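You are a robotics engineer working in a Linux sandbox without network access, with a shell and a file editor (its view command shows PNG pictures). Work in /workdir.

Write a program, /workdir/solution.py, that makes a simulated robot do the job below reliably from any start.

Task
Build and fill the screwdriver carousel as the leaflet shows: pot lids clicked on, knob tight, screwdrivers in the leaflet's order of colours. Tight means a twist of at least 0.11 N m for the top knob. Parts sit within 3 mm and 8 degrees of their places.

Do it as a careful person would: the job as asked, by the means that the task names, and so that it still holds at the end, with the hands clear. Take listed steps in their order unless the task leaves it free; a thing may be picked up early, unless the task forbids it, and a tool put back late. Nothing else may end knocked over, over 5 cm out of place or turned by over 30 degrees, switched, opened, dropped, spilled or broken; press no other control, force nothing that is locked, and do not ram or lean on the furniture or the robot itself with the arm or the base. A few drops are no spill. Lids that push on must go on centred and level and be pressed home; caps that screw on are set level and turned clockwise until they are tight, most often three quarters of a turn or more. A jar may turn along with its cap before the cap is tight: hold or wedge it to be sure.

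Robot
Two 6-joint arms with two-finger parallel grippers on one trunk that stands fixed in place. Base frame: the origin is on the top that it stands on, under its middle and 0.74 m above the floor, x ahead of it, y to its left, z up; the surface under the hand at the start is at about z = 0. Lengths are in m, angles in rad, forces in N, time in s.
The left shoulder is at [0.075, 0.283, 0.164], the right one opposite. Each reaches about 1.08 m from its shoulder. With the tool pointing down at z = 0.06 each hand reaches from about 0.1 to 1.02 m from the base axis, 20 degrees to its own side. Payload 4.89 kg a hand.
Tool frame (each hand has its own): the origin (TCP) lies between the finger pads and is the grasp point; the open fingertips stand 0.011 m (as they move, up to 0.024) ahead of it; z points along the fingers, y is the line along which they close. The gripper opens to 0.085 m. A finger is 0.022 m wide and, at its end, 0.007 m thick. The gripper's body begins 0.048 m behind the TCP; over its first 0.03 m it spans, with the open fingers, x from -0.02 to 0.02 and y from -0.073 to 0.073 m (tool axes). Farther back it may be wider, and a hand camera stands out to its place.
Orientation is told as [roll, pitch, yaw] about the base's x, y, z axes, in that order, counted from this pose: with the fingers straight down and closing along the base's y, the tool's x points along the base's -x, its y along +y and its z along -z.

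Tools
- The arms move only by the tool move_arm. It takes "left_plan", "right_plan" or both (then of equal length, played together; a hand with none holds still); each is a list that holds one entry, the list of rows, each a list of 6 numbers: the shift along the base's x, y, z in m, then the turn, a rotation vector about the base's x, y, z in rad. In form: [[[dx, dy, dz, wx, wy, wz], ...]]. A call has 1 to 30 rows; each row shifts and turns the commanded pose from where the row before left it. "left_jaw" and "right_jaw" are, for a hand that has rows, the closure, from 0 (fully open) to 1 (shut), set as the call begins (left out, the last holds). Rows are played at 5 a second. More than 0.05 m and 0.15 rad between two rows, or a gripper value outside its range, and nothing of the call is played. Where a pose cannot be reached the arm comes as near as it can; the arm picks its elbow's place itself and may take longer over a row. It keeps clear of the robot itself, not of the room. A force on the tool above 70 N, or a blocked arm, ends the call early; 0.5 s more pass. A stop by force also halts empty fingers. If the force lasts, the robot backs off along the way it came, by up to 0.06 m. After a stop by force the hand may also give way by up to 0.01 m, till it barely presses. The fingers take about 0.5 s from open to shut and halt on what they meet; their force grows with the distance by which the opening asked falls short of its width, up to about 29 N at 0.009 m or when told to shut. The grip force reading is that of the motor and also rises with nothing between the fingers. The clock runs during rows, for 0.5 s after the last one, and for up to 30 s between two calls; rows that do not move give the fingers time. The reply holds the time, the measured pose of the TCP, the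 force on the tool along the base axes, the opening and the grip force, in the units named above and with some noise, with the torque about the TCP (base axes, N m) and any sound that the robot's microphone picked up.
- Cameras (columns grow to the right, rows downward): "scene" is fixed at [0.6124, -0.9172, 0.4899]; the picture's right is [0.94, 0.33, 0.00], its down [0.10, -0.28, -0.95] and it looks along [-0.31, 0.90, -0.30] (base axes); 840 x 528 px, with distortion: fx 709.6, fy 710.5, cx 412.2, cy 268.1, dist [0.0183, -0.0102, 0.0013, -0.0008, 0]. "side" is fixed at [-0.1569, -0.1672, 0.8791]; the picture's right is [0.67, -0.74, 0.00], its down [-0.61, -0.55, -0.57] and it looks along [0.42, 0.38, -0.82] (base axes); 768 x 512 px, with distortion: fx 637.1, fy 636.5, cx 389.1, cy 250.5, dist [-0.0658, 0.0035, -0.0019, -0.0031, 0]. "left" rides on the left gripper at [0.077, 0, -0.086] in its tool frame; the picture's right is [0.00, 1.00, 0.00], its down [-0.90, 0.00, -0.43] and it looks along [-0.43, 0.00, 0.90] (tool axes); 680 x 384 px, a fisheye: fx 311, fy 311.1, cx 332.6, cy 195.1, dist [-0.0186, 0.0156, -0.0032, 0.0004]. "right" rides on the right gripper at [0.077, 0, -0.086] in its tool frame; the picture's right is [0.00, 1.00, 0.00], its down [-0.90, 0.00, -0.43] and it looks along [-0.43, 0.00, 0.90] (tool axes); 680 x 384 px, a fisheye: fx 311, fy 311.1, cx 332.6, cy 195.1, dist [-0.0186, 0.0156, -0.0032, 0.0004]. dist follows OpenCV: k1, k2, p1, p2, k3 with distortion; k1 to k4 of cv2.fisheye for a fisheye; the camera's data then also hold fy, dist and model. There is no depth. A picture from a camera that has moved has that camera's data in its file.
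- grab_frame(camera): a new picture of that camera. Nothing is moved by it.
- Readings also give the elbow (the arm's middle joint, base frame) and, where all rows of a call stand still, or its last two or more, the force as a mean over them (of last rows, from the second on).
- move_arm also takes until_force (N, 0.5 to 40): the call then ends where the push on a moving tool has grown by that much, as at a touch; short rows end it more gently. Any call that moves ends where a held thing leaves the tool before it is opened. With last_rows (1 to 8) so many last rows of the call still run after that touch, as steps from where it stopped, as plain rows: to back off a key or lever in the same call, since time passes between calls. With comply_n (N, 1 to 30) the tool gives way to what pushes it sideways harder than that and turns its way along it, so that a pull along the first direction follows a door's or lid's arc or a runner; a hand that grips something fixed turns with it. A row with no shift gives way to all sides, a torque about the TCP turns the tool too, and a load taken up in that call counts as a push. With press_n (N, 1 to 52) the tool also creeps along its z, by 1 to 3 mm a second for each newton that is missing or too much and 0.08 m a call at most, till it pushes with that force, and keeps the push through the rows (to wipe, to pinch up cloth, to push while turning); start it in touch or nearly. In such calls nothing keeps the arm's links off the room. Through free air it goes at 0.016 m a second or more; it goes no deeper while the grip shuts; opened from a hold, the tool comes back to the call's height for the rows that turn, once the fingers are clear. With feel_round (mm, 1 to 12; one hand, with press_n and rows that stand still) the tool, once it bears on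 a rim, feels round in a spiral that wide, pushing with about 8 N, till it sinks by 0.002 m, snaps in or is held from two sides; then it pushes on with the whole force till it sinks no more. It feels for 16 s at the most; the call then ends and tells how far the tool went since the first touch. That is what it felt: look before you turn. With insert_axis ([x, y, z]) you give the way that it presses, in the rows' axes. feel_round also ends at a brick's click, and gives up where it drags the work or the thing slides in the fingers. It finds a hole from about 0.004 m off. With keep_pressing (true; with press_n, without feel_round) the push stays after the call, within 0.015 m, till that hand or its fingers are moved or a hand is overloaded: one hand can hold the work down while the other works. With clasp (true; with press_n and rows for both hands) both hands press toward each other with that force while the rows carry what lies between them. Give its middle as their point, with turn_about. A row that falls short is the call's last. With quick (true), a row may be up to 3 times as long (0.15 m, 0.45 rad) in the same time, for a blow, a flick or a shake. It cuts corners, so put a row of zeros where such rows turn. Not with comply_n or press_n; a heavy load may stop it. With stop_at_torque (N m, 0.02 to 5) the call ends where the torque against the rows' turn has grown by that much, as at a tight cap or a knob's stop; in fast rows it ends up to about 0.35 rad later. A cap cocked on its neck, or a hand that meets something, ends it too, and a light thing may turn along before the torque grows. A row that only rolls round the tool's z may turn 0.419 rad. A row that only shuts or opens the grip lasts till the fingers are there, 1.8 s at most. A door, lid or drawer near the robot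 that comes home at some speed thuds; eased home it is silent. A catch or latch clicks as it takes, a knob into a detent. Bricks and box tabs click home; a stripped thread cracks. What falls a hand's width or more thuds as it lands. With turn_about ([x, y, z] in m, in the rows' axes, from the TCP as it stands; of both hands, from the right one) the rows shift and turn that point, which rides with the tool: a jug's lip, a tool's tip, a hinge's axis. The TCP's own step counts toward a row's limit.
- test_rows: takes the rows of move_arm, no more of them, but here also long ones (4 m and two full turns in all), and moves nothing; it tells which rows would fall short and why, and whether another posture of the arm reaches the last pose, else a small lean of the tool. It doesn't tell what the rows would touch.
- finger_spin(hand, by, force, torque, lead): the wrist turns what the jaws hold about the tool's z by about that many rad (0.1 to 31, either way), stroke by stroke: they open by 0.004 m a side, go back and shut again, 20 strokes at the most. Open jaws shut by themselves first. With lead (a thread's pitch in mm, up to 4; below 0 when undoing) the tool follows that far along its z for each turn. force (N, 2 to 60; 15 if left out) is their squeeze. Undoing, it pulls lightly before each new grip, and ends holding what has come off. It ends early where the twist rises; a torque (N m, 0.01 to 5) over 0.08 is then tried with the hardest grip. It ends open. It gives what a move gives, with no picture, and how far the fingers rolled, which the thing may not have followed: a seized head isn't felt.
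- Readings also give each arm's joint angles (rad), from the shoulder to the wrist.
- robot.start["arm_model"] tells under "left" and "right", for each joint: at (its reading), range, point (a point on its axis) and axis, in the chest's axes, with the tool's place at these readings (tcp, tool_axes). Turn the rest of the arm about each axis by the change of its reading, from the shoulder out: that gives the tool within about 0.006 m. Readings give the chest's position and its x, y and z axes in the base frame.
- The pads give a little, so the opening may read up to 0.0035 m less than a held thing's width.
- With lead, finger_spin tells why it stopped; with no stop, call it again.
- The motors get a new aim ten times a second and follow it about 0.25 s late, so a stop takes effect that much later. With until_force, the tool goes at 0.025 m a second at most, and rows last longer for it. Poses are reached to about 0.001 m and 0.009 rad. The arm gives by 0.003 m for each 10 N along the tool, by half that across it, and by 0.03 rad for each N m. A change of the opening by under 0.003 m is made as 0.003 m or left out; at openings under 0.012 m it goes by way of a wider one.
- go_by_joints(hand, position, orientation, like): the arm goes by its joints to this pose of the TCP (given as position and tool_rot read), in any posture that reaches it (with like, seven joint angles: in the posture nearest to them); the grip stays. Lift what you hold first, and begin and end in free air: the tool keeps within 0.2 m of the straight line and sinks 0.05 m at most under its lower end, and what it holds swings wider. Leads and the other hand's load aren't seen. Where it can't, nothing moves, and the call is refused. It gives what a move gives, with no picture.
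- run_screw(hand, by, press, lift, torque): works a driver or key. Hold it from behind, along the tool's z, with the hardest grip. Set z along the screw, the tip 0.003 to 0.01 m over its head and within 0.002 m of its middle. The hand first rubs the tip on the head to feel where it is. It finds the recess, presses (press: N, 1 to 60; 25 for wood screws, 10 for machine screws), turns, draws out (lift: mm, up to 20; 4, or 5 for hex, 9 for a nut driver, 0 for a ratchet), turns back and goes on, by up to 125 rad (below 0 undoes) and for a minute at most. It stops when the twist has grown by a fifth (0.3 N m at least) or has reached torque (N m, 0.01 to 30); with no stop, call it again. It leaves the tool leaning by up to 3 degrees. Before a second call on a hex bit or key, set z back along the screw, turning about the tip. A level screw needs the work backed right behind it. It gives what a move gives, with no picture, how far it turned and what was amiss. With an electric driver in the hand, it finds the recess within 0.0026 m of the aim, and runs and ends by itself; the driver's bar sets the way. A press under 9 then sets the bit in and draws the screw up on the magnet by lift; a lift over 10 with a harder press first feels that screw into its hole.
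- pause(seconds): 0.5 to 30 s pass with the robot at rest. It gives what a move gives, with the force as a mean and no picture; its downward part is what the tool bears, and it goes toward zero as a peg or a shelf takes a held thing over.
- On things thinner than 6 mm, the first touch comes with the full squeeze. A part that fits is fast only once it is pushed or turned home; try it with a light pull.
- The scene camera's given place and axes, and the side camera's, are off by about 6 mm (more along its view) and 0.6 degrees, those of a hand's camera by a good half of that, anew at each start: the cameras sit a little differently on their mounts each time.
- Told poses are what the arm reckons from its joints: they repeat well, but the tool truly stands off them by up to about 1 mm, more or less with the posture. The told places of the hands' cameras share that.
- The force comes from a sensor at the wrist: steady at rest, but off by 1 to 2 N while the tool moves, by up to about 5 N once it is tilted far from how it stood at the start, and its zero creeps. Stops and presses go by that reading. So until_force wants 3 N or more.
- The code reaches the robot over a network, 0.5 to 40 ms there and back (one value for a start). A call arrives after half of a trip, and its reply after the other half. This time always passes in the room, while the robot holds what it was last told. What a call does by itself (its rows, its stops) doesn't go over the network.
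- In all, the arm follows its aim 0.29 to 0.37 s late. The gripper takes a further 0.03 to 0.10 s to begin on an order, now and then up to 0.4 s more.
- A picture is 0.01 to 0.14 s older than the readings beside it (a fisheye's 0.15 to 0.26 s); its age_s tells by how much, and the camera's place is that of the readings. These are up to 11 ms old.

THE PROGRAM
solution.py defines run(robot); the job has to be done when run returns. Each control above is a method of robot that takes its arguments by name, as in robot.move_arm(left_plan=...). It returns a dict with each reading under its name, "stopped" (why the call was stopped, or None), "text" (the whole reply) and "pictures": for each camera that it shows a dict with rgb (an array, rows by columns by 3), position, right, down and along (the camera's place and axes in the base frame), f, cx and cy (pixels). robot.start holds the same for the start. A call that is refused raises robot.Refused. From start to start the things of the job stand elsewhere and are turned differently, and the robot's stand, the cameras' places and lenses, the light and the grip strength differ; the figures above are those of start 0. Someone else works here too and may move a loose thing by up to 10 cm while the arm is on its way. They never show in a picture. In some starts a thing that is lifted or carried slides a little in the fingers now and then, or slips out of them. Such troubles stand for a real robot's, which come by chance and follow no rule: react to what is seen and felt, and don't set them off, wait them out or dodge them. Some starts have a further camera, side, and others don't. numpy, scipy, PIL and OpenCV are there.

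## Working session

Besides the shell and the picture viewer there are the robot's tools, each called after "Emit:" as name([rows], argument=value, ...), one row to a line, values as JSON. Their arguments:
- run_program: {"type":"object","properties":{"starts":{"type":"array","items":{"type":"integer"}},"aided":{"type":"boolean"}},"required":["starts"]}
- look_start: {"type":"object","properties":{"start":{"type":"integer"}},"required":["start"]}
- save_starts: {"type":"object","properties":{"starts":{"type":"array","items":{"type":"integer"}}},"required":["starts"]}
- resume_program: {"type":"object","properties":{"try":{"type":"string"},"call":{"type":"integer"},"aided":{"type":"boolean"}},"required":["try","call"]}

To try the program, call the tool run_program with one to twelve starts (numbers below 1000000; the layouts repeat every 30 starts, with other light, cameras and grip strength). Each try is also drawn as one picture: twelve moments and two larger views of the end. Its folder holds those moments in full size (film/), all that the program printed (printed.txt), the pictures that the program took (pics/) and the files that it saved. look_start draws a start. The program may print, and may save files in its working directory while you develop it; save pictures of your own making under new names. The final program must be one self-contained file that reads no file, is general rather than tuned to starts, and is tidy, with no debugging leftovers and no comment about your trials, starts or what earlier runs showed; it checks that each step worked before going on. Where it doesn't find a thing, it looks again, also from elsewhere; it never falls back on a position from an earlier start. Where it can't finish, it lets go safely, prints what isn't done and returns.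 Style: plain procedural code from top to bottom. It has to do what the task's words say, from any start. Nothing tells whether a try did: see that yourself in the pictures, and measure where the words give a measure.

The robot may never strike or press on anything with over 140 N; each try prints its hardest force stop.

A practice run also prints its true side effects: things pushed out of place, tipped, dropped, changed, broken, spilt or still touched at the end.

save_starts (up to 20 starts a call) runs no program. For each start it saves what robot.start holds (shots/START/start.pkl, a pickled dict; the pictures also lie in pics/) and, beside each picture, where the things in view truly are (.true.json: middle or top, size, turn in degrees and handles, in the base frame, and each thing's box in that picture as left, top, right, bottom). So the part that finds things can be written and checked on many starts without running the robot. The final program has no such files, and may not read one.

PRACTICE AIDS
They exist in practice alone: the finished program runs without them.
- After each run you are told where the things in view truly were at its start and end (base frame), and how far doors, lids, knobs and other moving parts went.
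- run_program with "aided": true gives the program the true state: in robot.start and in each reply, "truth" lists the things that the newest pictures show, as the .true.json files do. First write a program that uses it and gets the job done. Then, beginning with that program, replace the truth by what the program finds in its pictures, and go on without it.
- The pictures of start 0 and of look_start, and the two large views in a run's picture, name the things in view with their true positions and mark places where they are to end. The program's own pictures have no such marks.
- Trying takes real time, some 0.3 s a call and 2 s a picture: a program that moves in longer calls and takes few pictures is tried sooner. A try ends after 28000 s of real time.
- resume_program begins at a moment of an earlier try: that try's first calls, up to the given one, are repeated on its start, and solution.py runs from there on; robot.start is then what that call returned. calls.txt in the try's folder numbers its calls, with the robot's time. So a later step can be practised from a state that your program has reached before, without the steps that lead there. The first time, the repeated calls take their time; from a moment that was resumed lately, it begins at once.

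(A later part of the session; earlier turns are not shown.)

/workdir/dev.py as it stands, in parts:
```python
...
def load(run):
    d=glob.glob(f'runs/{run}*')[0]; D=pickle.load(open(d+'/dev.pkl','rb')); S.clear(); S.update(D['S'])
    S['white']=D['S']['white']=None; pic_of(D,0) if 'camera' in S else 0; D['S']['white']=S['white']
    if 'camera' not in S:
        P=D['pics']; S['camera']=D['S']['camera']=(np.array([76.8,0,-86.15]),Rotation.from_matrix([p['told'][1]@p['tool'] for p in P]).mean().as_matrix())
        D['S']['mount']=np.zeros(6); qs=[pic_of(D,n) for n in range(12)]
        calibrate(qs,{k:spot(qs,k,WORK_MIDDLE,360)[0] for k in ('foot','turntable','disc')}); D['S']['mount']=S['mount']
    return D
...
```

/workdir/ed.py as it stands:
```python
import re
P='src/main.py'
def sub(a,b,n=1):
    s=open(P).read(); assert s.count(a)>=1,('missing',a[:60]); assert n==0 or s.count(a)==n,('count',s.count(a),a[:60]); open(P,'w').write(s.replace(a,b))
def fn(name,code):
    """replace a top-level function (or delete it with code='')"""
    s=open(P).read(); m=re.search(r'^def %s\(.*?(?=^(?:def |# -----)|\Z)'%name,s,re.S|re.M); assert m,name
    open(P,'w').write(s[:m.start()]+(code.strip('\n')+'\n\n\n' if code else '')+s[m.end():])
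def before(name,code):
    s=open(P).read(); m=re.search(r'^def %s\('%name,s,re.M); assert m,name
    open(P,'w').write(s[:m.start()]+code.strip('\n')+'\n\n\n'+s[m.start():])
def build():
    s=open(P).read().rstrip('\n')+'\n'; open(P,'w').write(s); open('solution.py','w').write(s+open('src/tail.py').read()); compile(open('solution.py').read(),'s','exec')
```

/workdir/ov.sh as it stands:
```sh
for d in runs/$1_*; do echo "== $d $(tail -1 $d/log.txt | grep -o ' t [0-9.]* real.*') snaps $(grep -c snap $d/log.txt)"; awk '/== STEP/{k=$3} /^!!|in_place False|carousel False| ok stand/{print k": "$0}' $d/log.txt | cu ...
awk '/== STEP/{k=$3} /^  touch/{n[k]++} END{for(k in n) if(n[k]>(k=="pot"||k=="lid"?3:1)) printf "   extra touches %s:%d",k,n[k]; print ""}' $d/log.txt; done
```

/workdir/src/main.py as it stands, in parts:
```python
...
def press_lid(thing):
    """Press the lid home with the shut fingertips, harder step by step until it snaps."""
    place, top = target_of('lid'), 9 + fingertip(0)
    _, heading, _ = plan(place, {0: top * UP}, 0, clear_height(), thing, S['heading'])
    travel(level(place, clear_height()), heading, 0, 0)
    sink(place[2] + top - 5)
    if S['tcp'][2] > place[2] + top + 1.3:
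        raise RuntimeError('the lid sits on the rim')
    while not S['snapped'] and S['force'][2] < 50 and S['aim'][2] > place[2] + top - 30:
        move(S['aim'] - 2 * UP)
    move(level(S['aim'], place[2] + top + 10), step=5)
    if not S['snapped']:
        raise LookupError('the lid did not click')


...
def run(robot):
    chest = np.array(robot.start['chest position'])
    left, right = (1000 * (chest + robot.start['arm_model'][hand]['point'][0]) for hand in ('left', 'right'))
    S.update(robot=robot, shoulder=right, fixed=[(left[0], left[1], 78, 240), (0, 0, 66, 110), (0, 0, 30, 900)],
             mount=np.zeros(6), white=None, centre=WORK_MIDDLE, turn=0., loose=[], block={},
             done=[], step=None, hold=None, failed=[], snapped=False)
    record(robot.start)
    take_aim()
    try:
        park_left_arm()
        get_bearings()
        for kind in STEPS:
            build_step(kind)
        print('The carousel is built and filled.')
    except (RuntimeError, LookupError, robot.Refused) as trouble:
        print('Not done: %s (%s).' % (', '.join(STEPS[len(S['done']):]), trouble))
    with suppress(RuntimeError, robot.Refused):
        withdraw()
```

```bash
cd /workdir && for s in 026_start127 026_start148 026_start149 023_start139 023_start140 023_start143 026_start122 026_start144; do echo "== $s"; awk '/== STEP knob/{f=1} / ok put/{f=0} f' runs/$s/log.txt | grep -E "^  (plan|measure knob|hold|touch|carousel)" | sed -E 's/gaps.*//' | cut -c1-140; done; echo; awk '/== STEP disc/{f=1} / ok put/{f=0} f' runs/026_start144/log.txt | grep -E "^  (plan|measure|hold|touch|carousel)" | sed -E 's/gaps.*//' | cut -c1-170;  grep -h -B6 "fell short" runs/026_*/log.txt | cut -c1-190
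```

```text
== 026_start127
  plan [175. 163.   0.] h20/0 cost 1 
  measure knob [176.5 163.    0. ] -> [-0.1  1.2  0. ] share 0.98 
  plan [280.3 115.3 123. ] h55/0 cost 0 
  carousel True [280.  115.6   0. ] turn -36.50
  hold ([0.4, 0.2, -0.3], 0.83) [ -0.7   0.  -27.2] 
  touch 130.4 F [-0.  -1.2  3.8] 
  hold ([0.1, 0.3, 0.], 0.69) [ -0.7   0.  -27.2] 
  touch 131.2 F [-0.1 -1.2  3.8] 
  hold ([0.2, 0.3, -0.1], 0.83) [ -0.7   0.  -27.2] 
  touch 124.4 F [ 3.1 -1.4  3.4] 
== 026_start148
  plan [386.5 -48.5   0. ] h50/0 cost 1 
  measure knob [385. -50.   0.] -> [1.3 0.9 0. ] share 1.00 
  plan [262.6  95.9 123. ] h55/0 cost 0 
  carousel True [262.6  95.8   0. ] turn -38.25
  hold ([0.3, 0.5, -0.4], 0.79) [ -0.5   0.  -26.5] 
  touch 130.6 F [-1.2 -3.   3.9] 
  hold ([-0.1, 0.5, 0.], 0.71) [ -0.5   0.  -26.5] 
  touch 131.3 F [-1.1 -3.3  3.9] 
  hold ([-0., 0.5, -0.1], 0.76) [ -0.5   0.  -26.5] 
  touch 124.1 F [0.1 0.2 2.5] 
== 026_start149
  plan [494.5 185.5   0. ] h45/0 cost 0 
  measure knob [494.5 182.5   0. ] -> [0.2 2.3 0. ] share 1.00 
  plan [279.7 115.9 123. ] h55/0 cost 0 
  carousel True [279.4 116.1   0. ] turn -57.50
  hold ([1., 0.5, -0.8], 0.88) [  0.1   0.  -26.5] 
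  touch 130.3 F [ 0.1 -0.6  3.1] 
  hold ([0.5, 0.6, -0.2], 0.79) [  0.1   0.  -26.5] 
  touch 132.1 F [-0.1 -0.4  2.6] 
  hold ([0.7, 0.6, -0.5], 0.83) [  0.1   0.  -26.5] 
  touch 124.5 F [ 3.  -1.1  3.2] 
== 023_start139
  plan [455.5 -15.5   0. ] h30/0 cost 0 
  measure knob [454. -17.   0.] -> [1.  0.8 0. ] share 1.00 
  plan [282.1 117.6 123. ] h55/0 cost 0 
  carousel True [281.8 117.1   0. ] turn -58.25
  hold ([0.5, 0.4, -0.], 0.83) [ -0.7   0.  -26.6] 
  touch 130.1 F [-0.8 -0.3  2.7] 
  hold ([0.1, 0.3, 0.4], 0.74) [ -0.7   0.  -26.6] 
  touch 130.7 F [-0.7 -0.1  1.9] 
  hold ([0.2, 0.3, 0.3], 0.76) [ -0.7   0.  -26.6] 
  touch 123.9 F [-0.1  0.4  2.9] 
== 023_start140
  plan [454.  -54.5   0. ] h60/0 cost 1 
  measure knob [454. -56.   0.] -> [-0.6  1.3  0. ] share 0.95 
  plan [280.3 115.2 123. ] h55/0 cost 0 
  carousel True [280.1 115.9   0. ] turn -26.25
  hold ([-0.1, 0., -0.1], 0.9) [  0.3   0.  -26.8] 
  touch 130.1 F [-0.  -2.3  5.8] 
  hold ([-0.3, 0., 0.1], 0.9) [  0.3   0.  -26.8] 
  touch 130.9 F [ 0.1 -3.4  7.4] 
  hold ([-0.2, 0., 0.1], 0.88) [  0.3   0.  -26.8] 
  touch 123.9 F [ 3.5 -0.1  3.7] 
== 023_start143
  plan [361.  -54.5   0. ] h60/0 cost 1 
  measure knob [362.5 -57.5   0. ] -> [-0.8  1.7  0. ] share 1.00 
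  plan [224.  115.5 123. ] h60/0 cost 0 
  carousel True [224.1 115.4   0. ] turn -21.75
  hold ([0., 0.2, -0.5], 0.83) [  0.   0. -27.] 
  touch 130.4 F [-0.7 -1.3  2.5] 
  hold ([-0.4, 0.2, -0.1], 0.81) [  0.   0. -27.] 
  touch 131.3 F [-0.5 -1.1  2. ] 
  hold ([-0.4, 0.2, -0.1], 0.76) [  0.   0. -27.] 
  touch 124.3 F [2.8 3.  1.8] 
== 026_start122
  plan [445.  -48.5   0. ] h50/0 cost 1 
  measure knob [445. -50.   0.] -> [-0.4  1.5  0. ] share 1.00 
  plan [280.7 115.6 123. ] h55/0 cost 0 
  carousel True [280.6 115.4   0. ] turn -56.50
  hold ([0., 0.3, 1.5], 0.81) [  1.5   0.  -26.9] 
  touch 122.8 F [ 0.1 -0.7  3.6] 
== 026_start144
  plan [380.5 239.5   0. ] h55/0 cost 0 
  measure knob [379.  239.5   0. ] -> [ 1.4 -0.2  0. ] share 1.00 
  plan [286.4 105.3 123. ] h55/0 cost 0 
  carousel True [286.4 104.2   0. ] turn 32.75
  hold ([0.2, 0.3, -0.2], 0.86) [ -0.6   0.  -26.8] 
  touch 124.2 F [-0.1 -0.5  2.9] 

  plan [430. 374.   0.] h55/10 cost 4 
  measure disc [430. 374.   0.] -> [ 0.6 -2.3  0. ] share 0.84 ERR [ 0.6 -0.3] z0 0 tilt 0 yaw -102.0
  plan [286.2 104.8  96. ] h55/10 cost 4 
  measure turntable [286.2 104.8  21. ] -> [0.1 0.5 0. ] share 0.59 ERR [0.4 1.3] z0 21 tilt 0 yaw -101.0
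  carousel True [286.4 105.3   0. ] turn 49.50
  hold ([-0.3, 0.2, 0.4], 0.87) [  2.    0.  -35.5] HELD [-0.1  0.7  0.1] tilt 0
  touch 115.8 F [ 0.2 -2.1  0.6] HELD [-0.5  0.  -1.8] tilt 1
  hold ([-0.2, 0.3, 0.2], 0.6) [  2.    0.  -35.5] HELD [-0.5  0.  -1.8] tilt 1
  touch 117.7 F [ 0.  -0.3  2.3] HELD [-0.8  0.6 -1.7] tilt 2
  hold ([-0.3, 0.3, 0.5], 0.61) [  2.    0.  -35.5] HELD [-0.8  0.6 -1.7] tilt 2
  touch 115.5 F [ 3.5 -0.   1.2] HELD [-0.6 -0.3 -1.5] tilt 1
  hold ([-0.3, 0.3, 0.6], 0.61) [  2.    0.  -35.5] HELD [-0.6 -0.3 -1.5] tilt 1
  touch 108.2 F [ 1.6 -5.1  1.2] HELD [-0.4  0.4 -2.2] tilt 2
   mv c411 t776 [ 77.1 -81.1 178. ] h85/20 d [ 0.8 -0.2 -0.2] F [0.5 0.4 0.4] Tz -0.01 w37.4  
  pic 72
   mv c413 t781 [ 77.4 -81.2  65.4] h85/20 d [0.  0.1 0.3] F [0.8 1.  1. ] Tz -0.02 w37.4  
  pic 73
  measure knob [ 77.5 -77.    0. ] -> [ 0.6 -2.2  0. ] share 1.00 
   mv c415 t782 [ 77.8 -83.3  65.5] h85/20 d [0.4 0.4 0.2] F [0.7 1.1 0.8] Tz -0.02 w37.4  
!! pick RuntimeError the arm fell short
--
   mv c37 t79 [216.  431.9 178. ] h95/28 d [-0.3  0.2  0.2] F [ 0.1 -0.2  0.9] Tz 0.03 w45.4  
  pic 12
   mv c39 t85 [215.9 432.   55. ] h95/28 d [ 0.6 -0.1  1. ] F [ 0.2 -0.9  0.9] Tz 0.04 w45.4  
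  pic 13
  measure bearing [214. 439.   0.] -> [ 0.8 -0.6  0. ] share 0.71 ERR [-0.2  0.4] z0 0 tilt 0 yaw 47.0
   mv c41 t86 [215.3 432.8  55.3] h95/28 d [ 0.1 -0.8  0.6] F [ 0.4 -0.9  1. ] Tz 0.08 w45.4  
!! pick RuntimeError the arm fell short
```

```bash
cd /workdir && cat > t15.py <<'EOF'
import pickle,glob,os,numpy as np,re
for d in sorted(glob.glob('runs/0[12]*_start*')):
    if not os.path.exists(d+'/dev.pkl') or d<'runs/015': continue
    P=pickle.load(open(d+'/dev.pkl','rb'))['pics']; last={}
    for n,p in enumerate(P):
        for t in p.get('truth') or []:
            if 'foot' not in t['name'] and 'green' not in t['name'] : continue
            c=np.array(t['centre'])*1e3; k=t['name']
            if k in last and np.hypot(*(c-last[k][1])[:2])>8 and abs(c[2]-last[k][1][2])<3:
                m=last[k][0]; print(d[5:],k,'pics',m,n,last[k][1][:2],c[:2],'step',P[m].get('step'),p.get('step'),'hold',bool(P[m]['hold']),bool(p['hold']),'tcp',P[m]['tcp'].round(),p['tcp'].round())
            last[k]=(n,c)
EOF
python3 t15.py; awk '/== STEP bearing/{f=1} /== STEP turntable/{f=0} f' runs/022_start23/log.txt | cut -c1-150 | tail -42
```

```text
022_start23 carousel foot pics 7 8 [224. 115.] [142. 164.] step None None hold False False tcp [430. 350. 256.] [247.  83. 174.]
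  pic 15
  hold ([1.3, 1.3, -0.6], 0.6) [  9.1   0.  -30.5] HELD [-4.1 -0.7 -0.3] tilt 4
   mv c56 t108 [136.9 157.7 166.5] h60/28 d [-0.4 -0.9  0. ] F [-0.7 -1.6 -0.3] Tz 0.03 w31.1  HELD [-4.1 -0.1  0. ] tilt 4
   mv c57 t109 [137.6 158.9 166.5] h60/28 d [ 0.1 -0.   0.1] F [-0.3 -1.8 -0.5] Tz 0.05 w31.1  HELD [-4.2 -0.  -0.1] tilt 4
   mv c58 t111 [137.6 158.9  34.5] h60/28 d [  0.3   0.2 112.1] F [ 0.1 -0.1  0.5] Tz 0.0 w31.1 TOUCH HELD [-4.1 -0.8 -0.1] tilt 4
   mv c59 t112 [137.6 158.9 145.1] h60/28 d [0.5 0.8 0.4] F [0.7 0.2 3.1] Tz 0.05 w31.1  HELD [-3.9 -0.4 -0. ] tilt 4
  touch 115.0 F [0.7 0.2 3.1] HELD [-3.9 -0.4 -0. ] tilt 4
  pic 16
  hold ([0.8, 1.2, -0.3], 0.64) [  9.1   0.  -30.5] HELD [-3.9 -0.4 -0. ] tilt 4
   mv c61 t114 [137.6 158.9 166.5] h60/28 d [ 0.5 -0.2 -0.1] F [-0.6 -1.7 -0.3] Tz 0.02 w31.1  HELD [-3.8 -0.4  0.1] tilt 4
   mv c62 t115 [136.3 156.7 166.4] h60/28 d [-0.1  0.  -0.3] F [-0.7 -1.6 -0.3] Tz 0.0 w31.1  HELD [-3.8 -0.3  0.4] tilt 4
   mv c63 t116 [136.2 156.7  34.5] h60/28 d [  0.4   0.8 126.3] F [-0.4 -0.9 -0.4] Tz 0.02 w31.1 TOUCH HELD [-3.8  0.1  0.7] tilt 3
   mv c64 t117 [136.2 156.7 159.3] h60/28 d [0.7 0.5 1.5] F [ 0.2 -0.7  2. ] Tz 0.0 w31.1  HELD [-3.4 -0.3  0.7] tilt 3
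   mv c65 t118 [136.4 156.8 158.2] h60/28 d [0.8 0.6 1.8] F [2.  1.4 4.6] Tz 0.0 w31.1  HELD [-3.8 -0.2  0.3] tilt 3
  touch 129.7 F [2.  1.4 4.6] HELD [-3.8 -0.2  0.3] tilt 3
  pic 17
  hold ([-0.3, 1.4, 0.4], 0.69) [  9.1   0.  -30.5] HELD [-3.8 -0.2  0.3] tilt 3
   mv c67 t120 [136.4 156.8 166.5] h60/28 d [-0.2 -0.2 -0.7] F [-0.2 -1.9  0.1] Tz 0.06 w31.1  HELD [-3.7 -0.3  0.7] tilt 3
   mv c68 t121 [135.8 158.5 166.3] h60/28 d [ 0.4  0.4 -0.8] F [-0.6 -1.6 -0.2] Tz 0.03 w31.1  HELD [-4.  -0.4  1. ] tilt 3
   mv c69 t122 [135.9 158.6  34.5] h60/28 d [  0.1   0.  125.7] F [ 0.8 -1.9  0.2] Tz 0.08 w31.1 TOUCH HELD [-3.7 -0.5  0.3] tilt 3
   mv c70 t123 [135.9 158.6 158.7] h60/28 d [0.5 0.4 0.7] F [ 1.7 -1.1  3.6] Tz 0.05 w31.1  HELD [-4.3 -0.2  1.1] tilt 3
  touch 128.9 F [ 1.7 -1.1  3.6] HELD [-4.3 -0.2  1.1] tilt 3
  pic 18
  hold ([-0.6, 1.5, 0.6], 0.67) [  9.1   0.  -30.5] HELD [-4.3 -0.2  1.1] tilt 3
   mv c72 t125 [135.9 158.6 166.5] h60/28 d [-0.5 -0.5 -0.5] F [-0.4 -1.5 -0.4] Tz 0.04 w31.1  HELD [-4.3 -0.4  0.5] tilt 3
   mv c73 t126 [138.  157.2 166.3] h60/28 d [-0.3  0.  -0.4] F [-0.  -1.4 -0.3] Tz 0.06 w31.1  HELD [-4.5 -0.2  0.6] tilt 3
   mv c74 t127 [137.9 157.2  34.5] h60/28 d [ -0.    0.5 125. ] F [-0.7 -1.1  0. ] Tz -0.01 w31.1 TOUCH HELD [-3.7 -0.6  1. ] tilt 3
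   mv c75 t128 [137.9 157.2 158. ] h60/28 d [0.2 0.2 1.4] F [-0.3  1.1  2. ] Tz 0.02 w31.1  HELD [-3.7 -0.3  1.1] tilt 2
   mv c76 t130 [138.  157.2 156.9] h60/28 d [ 0.4  0.4 -1.1] F [-0.7 -1.3 -0. ] Tz 0.02 w31.1  HELD [-3.9 -0.1  0.7] tilt 3
   mv c77 t131 [138.1 157.4  34.5] h60/28 d [  0.5   0.2 112.3] F [-0.7 -0.5  0.7] Tz -0.02 w31.1 TOUCH HELD [-4.   0.   1.7] tilt 1
   mv c78 t132 [138.1 157.4 145.3] h60/28 d [0.5 0.  1.5] F [-0.8 -1.4  3.2] Tz -0.03 w31.1  HELD [-3.9  0.2  1.7] tilt 1
  touch 116.3 F [-0.8 -1.4  3.2] HELD [-3.9  0.2  1.7] tilt 1
  pic 19
  hold ([-3.1, 1.6, 2.3], 0.66) [  9.1   0.  -30.5] HELD [-3.9  0.2  1.7] tilt 1
   mv c80 t134 [138.1 157.4 166.5] h60/28 d [ 0.1 -0.2 -0.3] F [-0.5 -1.9 -0.4] Tz 0.07 w31.1  HELD [-4.3 -0.6  1.3] tilt 1
   mv c81 t135 [138.2 160.1 166.4] h60/28 d [ 0.1 -0.1  0.2] F [-0.6 -1.7  0.1] Tz 0.03 w31.1  HELD [-4.1 -0.4  1.9] tilt 1
   mv c82 t141 [138.2 160.   34.5] h60/28 d [ 0.7 -0.   6.1] F [-0.7 -1.4  1.8] Tz 0.01 w31.1 TOUCH HELD [-4.  -0.7  1.9] tilt 0
   mv c83 t142 [138.2 160.   39.1] h60/28 d [ 0.7 -0.   1.4] F [-0.6 -1.2  3.4] Tz -0.01 w31.1  HELD [-3.2 -0.2  2. ] tilt 0
  touch 10.0 F [-0.6 -1.2  3.4] HELD [-3.2 -0.2  2. ] tilt 0
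   mv c84 t143 [138.2 160.   40.5] h60/28 d [ 0.7 -0.   0.1] F [-0.6 -1.3  1.3] Tz 0.0 w31.1  HELD [-4.  -0.7  1.9] tilt 0
   jaws 43 ->43.7 0.1 [138.9 160.   40.5] F [-0.6 -1.3  0.8]
 ok put
```

```bash
cd /workdir && cat > e35.py <<'EOF'
from ed import *
sub("raise LookupError('the lid did not click')","raise RuntimeError('the lid did not click')")
sub("except (RuntimeError, LookupError, robot.Refused) as trouble:","except (RuntimeError, LookupError, ValueError, robot.Refused) as trouble:")
build()
EOF
python3 e35.py; df -h /workdir | tail -1; du -sh runs
```

```text
/dev/vda        252G  6.5G   75G   8% /
4.7G	runs
```

Emit:
run_program(starts=[150,151,153,154,155,156,158,159], aided=true)

```text
start 150: the program ran to its end; ended at 1291 s after 608 calls; force stops 0; side effects: none; picture: runs/027_start150/film.png
truly, at the start (base frame, m): carousel foot middle [0.284, 0.112, 0.066], turned -91.0 degrees; thrust bearing middle [0.257, 0.428, 0.005], turned -68.0 degrees; lower turntable middle [0.45, 0.08, 0.013], turned -98.0 degrees; screw pot middle [0.204, 0.001, 0.012], turned -152.0 degrees; screw pot middle [0.124, 0.148, 0.012], turned 164.0 degrees; screw pot middle [0.338, -0.02, 0.012], turned 102.0 degrees; column middle [0.395, 0.209, 0.025], turned -65.0 degrees; holder disc middle [0.416, 0.356, 0.01], turned 137.0 degrees; red screwdriver middle [0.236, 0.311, 0.06], turned -94.0 degrees; orange screwdriver middle [0.189, 0.272, 0.06], turned -94.0 degrees; yellow screwdriver middle [0.229, 0.227, 0.06], turned -94.0 degrees; green screwdriver middle [0.195, 0.356, 0.06], turned -94.0 degrees; teal screwdriver middle [0.239, 0.352, 0.06], turned -94.0 degrees; blue screwdriver middle [0.192, 0.314, 0.06], turned -94.0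 degrees; purple screwdriver middle [0.232, 0.269, 0.06], turned -94.0 degrees; pink screwdriver middle [0.185, 0.23, 0.06], turned -94.0 degrees
truly, at the end (base frame, m): carousel foot middle [0.284, 0.112, 0.066], turned -96.0 degrees; thrust bearing middle [0.283, 0.111, 0.017], turned -16.0 degrees; lower turntable middle [0.284, 0.112, 0.034], turned -81.0 degrees; screw pot middle [0.3, 0.152, 0.037], turned 61.0 degrees; screw pot middle [0.241, 0.104, 0.037], turned 124.0 degrees; screw pot middle [0.312, 0.078, 0.037], turned -128.0 degrees; column middle [0.284, 0.112, 0.072], turned -64.0 degrees; holder disc middle [0.283, 0.111, 0.106], turned 119.0 degrees; red screwdriver middle [0.271, 0.068, 0.12], turned -47.0 degrees; orange screwdriver middle [0.244, 0.09, 0.12], turned -83.0 degrees; yellow screwdriver middle [0.24, 0.124, 0.12], turned -138.0 degrees; green screwdriver middle [0.261, 0.151, 0.12], turned 111.0 degrees; teal screwdriver middle [0.296, 0.154, 0.12], turned 20.0 degrees; blue screwdriver middle [0.322, 0.133, 0.12], turned 90.0 degrees; purple screwdriver middle [0.326, 0.099, 0.12], turned 40.0 degrees; pink screwdriver middle [0.305, 0.072, 0.12], turned -2.0 degrees
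The carousel is built and filled.

start 151: the program ran to its end; ended at 1166 s after 561 calls; force stops 0; side effects: none; picture: runs/027_start151/film.png
truly, at the start (base frame, m): carousel foot middle [0.286, 0.101, 0.066], turned -91.0 degrees; thrust bearing middle [0.367, 0.23, 0.005], turned 111.0 degrees; lower turntable middle [0.454, 0.075, 0.013], turned -87.0 degrees; screw pot middle [0.212, -0.026, 0.012], turned 174.0 degrees; screw pot middle [0.507, -0.046, 0.012], turned 22.0 degrees; screw pot middle [0.157, -0.033, 0.012], turned 151.0 degrees; column middle [0.332, -0.018, 0.025], turned 109.0 degrees; holder disc middle [0.462, 0.405, 0.01], turned 176.0 degrees; red screwdriver middle [0.282, 0.311, 0.06], turned -92.0 degrees; orange screwdriver middle [0.236, 0.271, 0.06], turned -92.0 degrees; yellow screwdriver middle [0.278, 0.227, 0.06], turned -92.0 degrees; green screwdriver middle [0.239, 0.355, 0.06], turned -92.0 degrees; teal screwdriver middle [0.283, 0.353, 0.06], turned -92.0 degrees; blue screwdriver middle [0.238, 0.313, 0.06], turned -92.0 degrees; purple screwdriver middle [0.28, 0.269, 0.06], turned -92.0 degrees; pink screwdriver middle [0.234, 0.229, 0.06], turned -92.0 degrees
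truly, at the end (base frame, m): carousel foot middle [0.286, 0.101, 0.066], turned -91.0 degrees; thrust bearing middle [0.287, 0.1, 0.017], turned 79.0 degrees; lower turntable middle [0.287, 0.1, 0.034], turned -64.0 degrees; screw pot middle [0.323, 0.076, 0.037], turned -62.0 degrees; screw pot middle [0.247, 0.081, 0.037], turned 43.0 degrees; screw pot middle [0.289, 0.144, 0.037], turned 24.0 degrees; column middle [0.286, 0.101, 0.072], turned 122.0 degrees; holder disc middle [0.286, 0.101, 0.106], turned 169.0 degrees; red screwdriver middle [0.278, 0.057, 0.12], turned -41.0 degrees; orange screwdriver middle [0.249, 0.076, 0.12], turned -85.0 degrees; yellow screwdriver middle [0.242, 0.11, 0.12], turned -126.0 degrees; green screwdriver middle [0.262, 0.138, 0.12], turned 144.0 degrees; teal screwdriver middle [0.295, 0.144, 0.12], turned -170.0 degrees; blue screwdriver middle [0.324, 0.126, 0.12], turned 102.0 degrees; purple screwdriver middle [0.33, 0.092, 0.12], turned 54.0 degrees; pink screwdriver middle [0.311, 0.063, 0.12], turned -2.0 degrees
The carousel is built and filled.

start 153: the program ran to its end; ended at 1273 s after 625 calls; force stops 0; side effects: none; picture: runs/027_start153/film.png
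truly, at the start (base frame, m): carousel foot middle [0.272, 0.12, 0.066], turned -88.0 degrees; thrust bearing middle [0.251, -0.039, 0.005], turned -1.0 degrees; lower turntable middle [0.448, 0.077, 0.013], turned -3.0 degrees; screw pot middle [0.156, -0.07, 0.012], turned 125.0 degrees; screw pot middle [0.321, 0.235, 0.012], turned -175.0 degrees; screw pot middle [0.314, -0.016, 0.012], turned -33.0 degrees; column middle [0.511, -0.03, 0.025], turned 29.0 degrees; holder disc middle [0.352, 0.342, 0.01], turned 177.0 degrees; red screwdriver middle [0.242, 0.309, 0.06], turned -90.0 degrees; orange screwdriver middle [0.198, 0.267, 0.06], turned -90.0 degrees; yellow screwdriver middle [0.241, 0.225, 0.06], turned -90.0 degrees; green screwdriver middle [0.198, 0.351, 0.06], turned -90.0 degrees; teal screwdriver middle [0.242, 0.351, 0.06], turned -90.0 degrees; blue screwdriver middle [0.198, 0.309, 0.06], turned -90.0 degrees; purple screwdriver middle [0.242, 0.267, 0.06], turned -90.0 degrees; pink screwdriver middle [0.197, 0.225, 0.06], turned -90.0 degrees
truly, at the end (base frame, m): carousel foot middle [0.272, 0.12, 0.066], turned -89.0 degrees; thrust bearing middle [0.273, 0.12, 0.017], turned 65.0 degrees; lower turntable middle [0.272, 0.121, 0.034], turned -14.0 degrees; screw pot middle [0.262, 0.079, 0.037], turned 127.0 degrees; screw pot middle [0.314, 0.132, 0.037], turned -68.0 degrees; screw pot middle [0.241, 0.151, 0.037], turned -136.0 degrees; column middle [0.272, 0.12, 0.072], turned 51.0 degrees; holder disc middle [0.272, 0.12, 0.106], turned 164.0 degrees; red screwdriver middle [0.26, 0.077, 0.12], turned -44.0 degrees; orange screwdriver middle [0.233, 0.099, 0.12], turned -93.0 degrees; yellow screwdriver middle [0.229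, 0.133, 0.12], turned -134.0 degrees; green screwdriver middle [0.251, 0.16, 0.12], turned 121.0 degrees; teal screwdriver middle [0.285, 0.163, 0.12], turned 20.0 degrees; blue screwdriver middle [0.311, 0.142, 0.12], turned 100.0 degrees; purple screwdriver middle [0.315, 0.107, 0.12], turned 49.0 degrees; pink screwdriver middle [0.294, 0.081, 0.12], turned 3.0 degrees
The carousel is built and filled.

start 154: the program ran to its end; ended at 1154 s after 546 calls; force stops 0; side effects: none; picture: runs/027_start154/film.png
truly, at the start (base frame, m): carousel foot middle [0.221, 0.009, 0.066], turned 2.0 degrees; thrust bearing middle [0.3, 0.314, 0.005], turned -117.0 degrees; lower turntable middle [0.43, 0.092, 0.013], turned -88.0 degrees; screw pot middle [0.384, 0.2, 0.012], turned 145.0 degrees; screw pot middle [0.149, 0.191, 0.012], turned -136.0 degrees; screw pot middle [0.294, 0.167, 0.012], turned -76.0 degrees; column middle [0.224, 0.138, 0.025], turned 0.0 degrees; holder disc middle [0.428, 0.367, 0.01], turned -8.0 degrees; red screwdriver middle [0.219, 0.326, 0.06], turned -110.0 degrees; orange screwdriver middle [0.163, 0.302, 0.06], turned -110.0 degrees; yellow screwdriver middle [0.19, 0.247, 0.06], turned -110.0 degrees; green screwdriver middle [0.192, 0.381, 0.06], turned -110.0 degrees; teal screwdriver middle [0.233, 0.366, 0.06], turned -110.0 degrees; blue screwdriver middle [0.178, 0.341, 0.06], turned -110.0 degrees; purple screwdriver middle [0.205, 0.287, 0.06], turned -110.0 degrees; pink screwdriver middle [0.149, 0.262, 0.06], turned -110.0 degrees
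truly, at the end (base frame, m): carousel foot middle [0.221, 0.009, 0.066], turned -1.0 degrees; thrust bearing middle [0.221, 0.009, 0.017], turned -157.0 degrees; lower turntable middle [0.221, 0.009, 0.034], turned -85.0 degrees; screw pot middle [0.178, 0.005, 0.037], turned 82.0 degrees; screw pot middle [0.246, -0.026, 0.037], turned -54.0 degrees; screw pot middle [0.239, 0.049, 0.037], turned 131.0 degrees; column middle [0.221, 0.009, 0.072], turned -25.0 degrees; holder disc middle [0.221, 0.009, 0.106], turned -24.0 degrees; red screwdriver middle [0.202, -0.032, 0.12], turned -76.0 degrees; orange screwdriver middle [0.179, -0.007, 0.12], turned -121.0 degrees; yellow screwdriver middle [0.18, 0.027, 0.12], turned -166.0 degrees; green screwdriver middle [0.204, 0.051, 0.12], turned 69.0 degrees; teal screwdriver middle [0.239, 0.05, 0.12], turned -15.0 degrees; blue screwdriver middle [0.263, 0.025, 0.12], turned 50.0 degrees; purple screwdriver middle [0.261, -0.01, 0.12], turned 14.0 degrees; pink screwdriver middle [0.236, -0.033, 0.12], turned -32.0 degrees
The carousel is built and filled.

start 155: the program ran to its end; ended at 1176 s after 572 calls; force stops 0; side effects: none; picture: runs/027_start155/film.png
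truly, at the start (base frame, m): carousel foot middle [0.28, 0.111, 0.066], turned -84.0 degrees; thrust bearing middle [0.306, 0.421, 0.005], turned -22.0 degrees; lower turntable middle [0.45, 0.096, 0.013], turned -89.0 degrees; screw pot middle [0.127, 0.119, 0.012], turned 102.0 degrees; screw pot middle [0.206, -0.031, 0.012], turned 151.0 degrees; screw pot middle [0.38, -0.045, 0.012], turned -76.0 degrees; column middle [0.457, -0.003, 0.025], turned -106.0 degrees; holder disc middle [0.437, 0.277, 0.01], turned 105.0 degrees; red screwdriver middle [0.276, 0.317, 0.06], turned -80.0 degrees; orange screwdriver middle [0.24, 0.268, 0.06], turned -80.0 degrees; yellow screwdriver middle [0.291, 0.234, 0.06], turned -80.0 degrees; green screwdriver middle [0.226, 0.35, 0.06], turned -80.0 degrees; teal screwdriver middle [0.269, 0.358, 0.06], turned -80.0 degrees; blue screwdriver middle [0.233, 0.309, 0.06], turned -80.0 degrees; purple screwdriver middle [0.283, 0.275, 0.06], turned -80.0 degrees; pink screwdriver middle [0.247, 0.226, 0.06], turned -80.0 degrees
truly, at the end (base frame, m): carousel foot middle [0.279, 0.111, 0.066], turned -84.0 degrees; thrust bearing middle [0.279, 0.11, 0.017], turned -81.0 degrees; lower turntable middle [0.28, 0.111, 0.034], turned -72.0 degrees; screw pot middle [0.312, 0.081, 0.037], turned 174.0 degrees; screw pot middle [0.288, 0.153, 0.037], turned 19.0 degrees; screw pot middle [0.238, 0.097, 0.037], turned -125.0 degrees; column middle [0.28, 0.111, 0.072], turned -88.0 degrees; holder disc middle [0.279, 0.11, 0.106], turned 112.0 degrees; red screwdriver middle [0.296, 0.069, 0.12], turned 6.0 degrees; orange screwdriver middle [0.262, 0.069, 0.12], turned -39.0 degrees; yellow screwdriver middle [0.238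, 0.094, 0.12], turned -83.0 degrees; green screwdriver middle [0.238, 0.128, 0.12], turned -173.0 degrees; teal screwdriver middle [0.263, 0.153, 0.12], turned -125.0 degrees; blue screwdriver middle [0.297, 0.151, 0.12], turned 142.0 degrees; purple screwdriver middle [0.321, 0.127, 0.12], turned 122.0 degrees; pink screwdriver middle [0.32, 0.092, 0.12], turned 55.0 degrees
The carousel is built and filled.

start 156: the program ran to its end; ended at 1144 s after 565 calls; force stops 0; side effects: none; picture: runs/027_start156/film.png
truly, at the start (base frame, m): carousel foot middle [0.28, 0.115, 0.066], turned -90.0 degrees; thrust bearing middle [0.044, 0.144, 0.005], turned -22.0 degrees; lower turntable middle [0.453, 0.07, 0.013], turned -92.0 degrees; screw pot middle [0.145, 0.096, 0.012], turned 105.0 degrees; screw pot middle [0.211, -0.051, 0.012], turned 152.0 degrees; screw pot middle [0.342, -0.008, 0.012], turned 2.0 degrees; column middle [0.541, -0.08, 0.025], turned -126.0 degrees; holder disc middle [0.416, 0.364, 0.01], turned -56.0 degrees; red screwdriver middle [0.277, 0.367, 0.06], turned -89.0 degrees; orange screwdriver middle [0.234, 0.324, 0.06], turned -89.0 degrees; yellow screwdriver middle [0.278, 0.283, 0.06], turned -89.0 degrees; green screwdriver middle [0.233, 0.408, 0.06], turned -89.0 degrees; teal screwdriver middle [0.277, 0.409, 0.06], turned -89.0 degrees; blue screwdriver middle [0.233, 0.366, 0.06], turned -89.0 degrees; purple screwdriver middle [0.278, 0.325, 0.06], turned -89.0 degrees; pink screwdriver middle [0.234, 0.282, 0.06], turned -89.0 degrees
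truly, at the end (base frame, m): carousel foot middle [0.28, 0.115, 0.066], turned -92.0 degrees; thrust bearing middle [0.28, 0.115, 0.017], turned -117.0 degrees; lower turntable middle [0.28, 0.115, 0.034], turned -70.0 degrees; screw pot middle [0.313, 0.086, 0.037], turned -154.0 degrees; screw pot middle [0.239, 0.1, 0.037], turned 136.0 degrees; screw pot middle [0.287, 0.158, 0.037], turned -118.0 degrees; column middle [0.279, 0.115, 0.072], turned -62.0 degrees; holder disc middle [0.279, 0.114, 0.106], turned -60.0 degrees; red screwdriver middle [0.268, 0.071, 0.12], turned -42.0 degrees; orange screwdriver middle [0.24, 0.092, 0.12], turned -89.0 degrees; yellow screwdriver middle [0.236, 0.126, 0.12], turned -128.0 degrees; green screwdriver middle [0.257, 0.154, 0.12], turned 145.0 degrees; teal screwdriver middle [0.291, 0.158, 0.12], turned -169.0 degrees; blue screwdriver middle [0.319, 0.137, 0.12], turned 104.0 degrees; purple screwdriver middle [0.323, 0.102, 0.12], turned 48.0 degrees; pink screwdriver middle [0.301, 0.075, 0.12], turned 2.0 degrees
The carousel is built and filled.

start 158: the program ran to its end; ended at 1142 s after 553 calls; force stops 0; side effects: none; picture: runs/027_start158/film.png
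truly, at the start (base frame, m): carousel foot middle [0.28, 0.115, 0.066], turned -90.0 degrees; thrust bearing middle [0.077, 0.117, 0.005], turned 54.0 degrees; lower turntable middle [0.438, 0.078, 0.013], turned -91.0 degrees; screw pot middle [0.144, -0.011, 0.012], turned 53.0 degrees; screw pot middle [0.214, -0.03, 0.012], turned 114.0 degrees; screw pot middle [0.126, 0.177, 0.012], turned 102.0 degrees; column middle [0.336, 0.002, 0.025], turned 32.0 degrees; holder disc middle [0.419, 0.33, 0.01], turned 31.0 degrees; red screwdriver middle [0.275, 0.303, 0.06], turned -90.0 degrees; orange screwdriver middle [0.231, 0.261, 0.06], turned -90.0 degrees; yellow screwdriver middle [0.275, 0.219, 0.06], turned -90.0 degrees; green screwdriver middle [0.231, 0.345, 0.06], turned -90.0 degrees; teal screwdriver middle [0.275, 0.345, 0.06], turned -90.0 degrees; blue screwdriver middle [0.231, 0.303, 0.06], turned -90.0 degrees; purple screwdriver middle [0.275, 0.261, 0.06], turned -90.0 degrees; pink screwdriver middle [0.231, 0.219, 0.06], turned -90.0 degrees
truly, at the end (base frame, m): carousel foot middle [0.28, 0.115, 0.066], turned -90.0 degrees; thrust bearing middle [0.28, 0.115, 0.017], turned -37.0 degrees; lower turntable middle [0.28, 0.115, 0.034], turned -67.0 degrees; screw pot middle [0.285, 0.158, 0.037], turned -88.0 degrees; screw pot middle [0.315, 0.088, 0.037], turned -127.0 degrees; screw pot middle [0.24, 0.098, 0.037], turned 77.0 degrees; column middle [0.28, 0.115, 0.072], turned 44.0 degrees; holder disc middle [0.28, 0.115, 0.106], turned 31.0 degrees; red screwdriver middle [0.269, 0.071, 0.12], turned -40.0 degrees; orange screwdriver middle [0.241, 0.091, 0.12], turned -85.0 degrees; yellow screwdriver middle [0.236, 0.125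, 0.12], turned -126.0 degrees; green screwdriver middle [0.256, 0.153, 0.12], turned 145.0 degrees; teal screwdriver middle [0.291, 0.158, 0.12], turned 20.0 degrees; blue screwdriver middle [0.318, 0.138, 0.12], turned 105.0 degrees; purple screwdriver middle [0.323, 0.104, 0.12], turned 56.0 degrees; pink screwdriver middle [0.303, 0.077, 0.12], turned 6.0 degrees
The carousel is built and filled.

start 159: the program ran to its end; ended at 1170 s after 562 calls; force stops 0; side effects: none; picture: runs/027_start159/film.png
truly, at the start (base frame, m): carousel foot middle [0.28, 0.115, 0.066], turned -90.0 degrees; thrust bearing middle [0.429, -0.059, 0.005], turned 171.0 degrees; lower turntable middle [0.443, 0.059, 0.013], turned -81.0 degrees; screw pot middle [0.133, 0.115, 0.012], turned -17.0 degrees; screw pot middle [0.169, 0.035, 0.012], turned -119.0 degrees; screw pot middle [0.416, 0.261, 0.012], turned -166.0 degrees; column middle [0.49, -0.05, 0.025], turned -102.0 degrees; holder disc middle [0.362, 0.395, 0.01], turned -104.0 degrees; red screwdriver middle [0.238, 0.355, 0.06], turned -96.0 degrees; orange screwdriver middle [0.19, 0.318, 0.06], turned -96.0 degrees; yellow screwdriver middle [0.229, 0.271, 0.06], turned -96.0 degrees; green screwdriver middle [0.199, 0.401, 0.06], turned -96.0 degrees; teal screwdriver middle [0.243, 0.396, 0.06], turned -96.0 degrees; blue screwdriver middle [0.195, 0.359, 0.06], turned -96.0 degrees; purple screwdriver middle [0.234, 0.313, 0.06], turned -96.0 degrees; pink screwdriver middle [0.186, 0.276, 0.06], turned -96.0 degrees
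truly, at the end (base frame, m): carousel foot middle [0.279, 0.115, 0.066], turned -97.0 degrees; thrust bearing middle [0.28, 0.115, 0.017], turned -73.0 degrees; lower turntable middle [0.28, 0.115, 0.034], turned -69.0 degrees; screw pot middle [0.286, 0.158, 0.037], turned -165.0 degrees; screw pot middle [0.314, 0.087, 0.037], turned -24.0 degrees; screw pot middle [0.239, 0.099, 0.037], turned 145.0 degrees; column middle [0.279, 0.115, 0.072], turned -78.0 degrees; holder disc middle [0.279, 0.114, 0.106], turned -104.0 degrees; red screwdriver middle [0.268, 0.071, 0.12], turned -48.0 degrees; orange screwdriver middle [0.241, 0.091, 0.12], turned -97.0 degrees; yellow screwdriver middle [0.235, 0.125, 0.12], turned -138.0 degrees; green screwdriver middle [0.255, 0.153, 0.12], turned 82.0 degrees; teal screwdriver middle [0.29, 0.158, 0.12], turned -1.0 degrees; blue screwdriver middle [0.317, 0.138, 0.12], turned 55.0 degrees; purple screwdriver middle [0.322, 0.103, 0.12], turned 51.0 degrees; pink screwdriver middle [0.302, 0.076, 0.12], turned -8.0 degrees
The carousel is built and filled.
```

```bash
cd /workdir && sh ov.sh 027 | head -120; for s in 150 159 154; do echo == $s; awk '/== STEP knob/{f=1} /== STEP green/{f=0} f' runs/027_start$s/log.txt | grep -E "rolled|Tz" | tail -14 | cut -c1-220; done
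```

```text
== runs/027_start150  t 1290.8 real 1305 snaps 3
      1 bearing:  ok stand_clear
      1 bearing: !! pick RuntimeError stopped in row 8 (right hand): the held thing left the tool; the commanded pose is now the measured one
      1 bearing: !! pick RuntimeError stopped in row 9 (right hand): the held thing left the tool; the commanded pose is now the measured one
      1 lid: !! pick RuntimeError it was not at its place
      1 disc: !! pick RuntimeError stopped in row 5 (right hand): the held thing left the tool; the commanded pose is now the measured one
   extra touches bearing:2
== runs/027_start151  t 1165.7 real 1224 snaps 3
   extra touches column:3
== runs/027_start153  t 1272.7 real 1351 snaps 3
      1 turntable: !! pick RuntimeError it was not at its place
      1 lid: !! put RuntimeError the pot was not seen
   extra touches column:6   extra touches lid:4
== runs/027_start154  t 1154.0 real 1202 snaps 3
   extra touches knob:2
== runs/027_start155  t 1176.4 real 1207 snaps 3
      1 bearing:  ok stand_clear
   extra touches bearing:2
== runs/027_start156  t 1144.1 real 1219 snaps 3
   extra touches turntable:2   extra touches knob:3   extra touches disc:2
== runs/027_start158  t 1141.8 real 1234 snaps 3
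   extra touches disc:3
== runs/027_start159  t 1169.5 real 1212 snaps 3
      1 lid: !! pick RuntimeError it was not at its place

== 150
   mv c387 t748 [284.3 111.6 142.7] h55/0 d [-0.2  0.2  9.1] F [-1.1 -0.7  1.2] Tz 0.02 w27.6 TOUCH 
   mv c388 t750 [284.3 111.6 150.3] h55/0 d [-0.2  0.2  1.5] F [-1.1 -1.1  3.3] Tz 0.02 w27.6  
   mv c389 t751 [284.3 111.6 151.8] h55/0 d [-0.2  0.2  0. ] F [-0.8 -0.7  1.1] Tz 0.02 w27.6  
   mv c391 t754 [284.3 111.7 178. ] h55/0 d [-0.2  0.1  0.1] F [-0.8 -0.6  0.6] Tz 0.0 w37.2  
   mv c392 t755 [284.2 111.4 178. ] h55/0 d [-0.1  0.4  0. ] F [-0.7 -0.6  0.5] Tz -0.01 w40.5  
   mv c393 t757 [284.1 111.5 150.1] h55/0 d [ 0.3 -0.4  0.5] F [-0.8 -0.4  0.6] Tz 0.05 w40.5  
   * [fingers rolled: 18.326, strokes: 7] 
   * [fingers rolled: 15.708, strokes: 6] 
   * [fingers rolled: 3.595, strokes: 4] the twist at the wrist rose to the torque asked for
   mv c397 t921 [284.2 111.4 146.7] h90/0 d [ 0.1 -0.4 -0.1] F [-0.8 -0.5  0.5] Tz 0.01 w41.2  
   mv c399 t924 [284.2 111.3 144.2] h90/0 d [-0.4 -0.3  2.6] F [-2.8 -2.1  7. ] Tz 0.03 w27.6  
   mv c400 t925 [284.2 111.3 144.2] h88/0 d [-0.4 -0.2  2.6] F [-2.7 -2.2  7.3] Tz 0.36 w27.6  
   mv c401 t927 [284.2 111.3 144.2] h87/0 d [-0.4  0.   2.5] F [-2.9 -1.6  7.5] Tz 0.43 w27.6  
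   mv c402 t928 [284.2 111.3 146.7] h87/0 d [-0.4  0.   0. ] F [-1.5 -0.7  1.1] Tz 0.37 w27.6  
== 159
   mv c345 t645 [279.5 113.2 151.1] h55/10 d [-0.1 -0.4  1.4] F [-1.8 -0.   3. ] Tz -0.04 w27.7  
   mv c346 t646 [279.5 113.2 152.5] h55/10 d [-0.1 -0.4  0.1] F [-1.4  0.6  0.9] Tz -0.05 w27.2  
   mv c348 t649 [279.5 113.1 178. ] h55/10 d [ 0.5  0.1 -0.1] F [-1.3  0.3  0.5] Tz -0.05 w37.2  
   mv c349 t650 [280.5 114.7 178. ] h55/0 d [-0.3  0.1  0.2] F [-1.1  0.1  0.8] Tz 0.0 w40.0  
   mv c350 t652 [280.5 114.7 178. ] h55/0 d [-0.2  0.1  0.2] F [-1.1  0.2  0.7] Tz -0.01 w40.0  
   mv c351 t654 [280.4 114.7 150.1] h55/0 d [-0.3  0.3 -0.1] F [-0.8  0.   1.2] Tz 0.02 w40.0  
   * [fingers rolled: 18.326, strokes: 7] 
   * [fingers rolled: 15.708, strokes: 6] 
   * [fingers rolled: 3.543, strokes: 4] the twist at the wrist rose to the torque asked for
   mv c355 t814 [280.5 114.7 145.8] h90/0 d [-0.3  0.2  0.7] F [-1.1  0.4  1.1] Tz -0.01 w41.2  
   mv c357 t817 [280.4 114.8 143.5] h90/0 d [-0.9  0.   3. ] F [-6.1  0.6  7.7] Tz 0.01 w27.7  
   mv c358 t818 [280.4 114.8 143.5] h88/0 d [-0.9  0.   3. ] F [-6.   0.8  7.2] Tz 0.16 w27.7  
   mv c359 t819 [280.4 114.8 143.5] h87/0 d [-0.9  0.   3. ] F [-5.4  1.6  7.8] Tz 0.19 w27.7  
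   mv c360 t820 [280.4 114.8 146. ] h87/0 d [-0.8  0.   0.5] F [-4.5  2.5  3.1] Tz 0.15 w27.7  
== 154
   mv c323 t609 [220.9   9.6 142.4] h50/0 d [-0.7 -0.9  8.8] F [-2.8 -4.8  2.6] Tz -0.01 w27.6 TOUCH 
   mv c324 t610 [220.9   9.6 149.7] h50/0 d [-0.8 -0.9  1.5] F [-3.4 -5.5  5.1] Tz -0.01 w27.6  
   mv c325 t612 [220.9   9.6 151.2] h50/0 d [-0.8 -1.  -0.1] F [-3.  -4.7  2.6] Tz -0.02 w27.6  
   mv c327 t615 [220.9   9.6 178. ] h50/0 d [-0.   0.1  0.5] F [ 0.2 -0.9 -0.1] Tz -0.02 w37.2  
   mv c328 t616 [220.6   9.4 178. ] h50/0 d [0.2 0.3 0.5] F [ 0.2 -0.8 -0.4] Tz -0.02 w40.0  
   mv c329 t619 [220.7   9.5 150.1] h50/0 d [0.1 0.2 0.1] F [ 0.7 -0.1  1.1] Tz 0.02 w40.0  
   * [fingers rolled: 18.326, strokes: 7] 
   * [fingers rolled: 15.708, strokes: 6] 
   * [fingers rolled: 3.508, strokes: 4] the twist at the wrist rose to the torque asked for
   mv c333 t779 [220.6   9.4 142.5] h90/0 d [ 0.7 -0.2  0. ] F [ 0.8 -0.2  0.7] Tz 0.01 w41.2  
   mv c335 t781 [220.8   9.4 140. ] h90/0 d [-0.2  0.   2.7] F [-0.6 -1.5  5.6] Tz 0.03 w27.6  
   mv c336 t783 [220.8   9.4 140. ] h88/0 d [-0.1  0.   2.7] F [-3.6 -2.1  6.2] Tz 0.19 w27.6  
   mv c337 t784 [220.8   9.4 140. ] h87/0 d [-0.2  0.1  2.7] F [-0.5 -1.7  6.3] Tz 0.17 w27.6  
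   mv c338 t785 [220.8   9.4 142.5] h87/0 d [-0.2  0.1  0.2] F [ 0.7 -0.3  1.7] Tz 0.2 w27.6  
```

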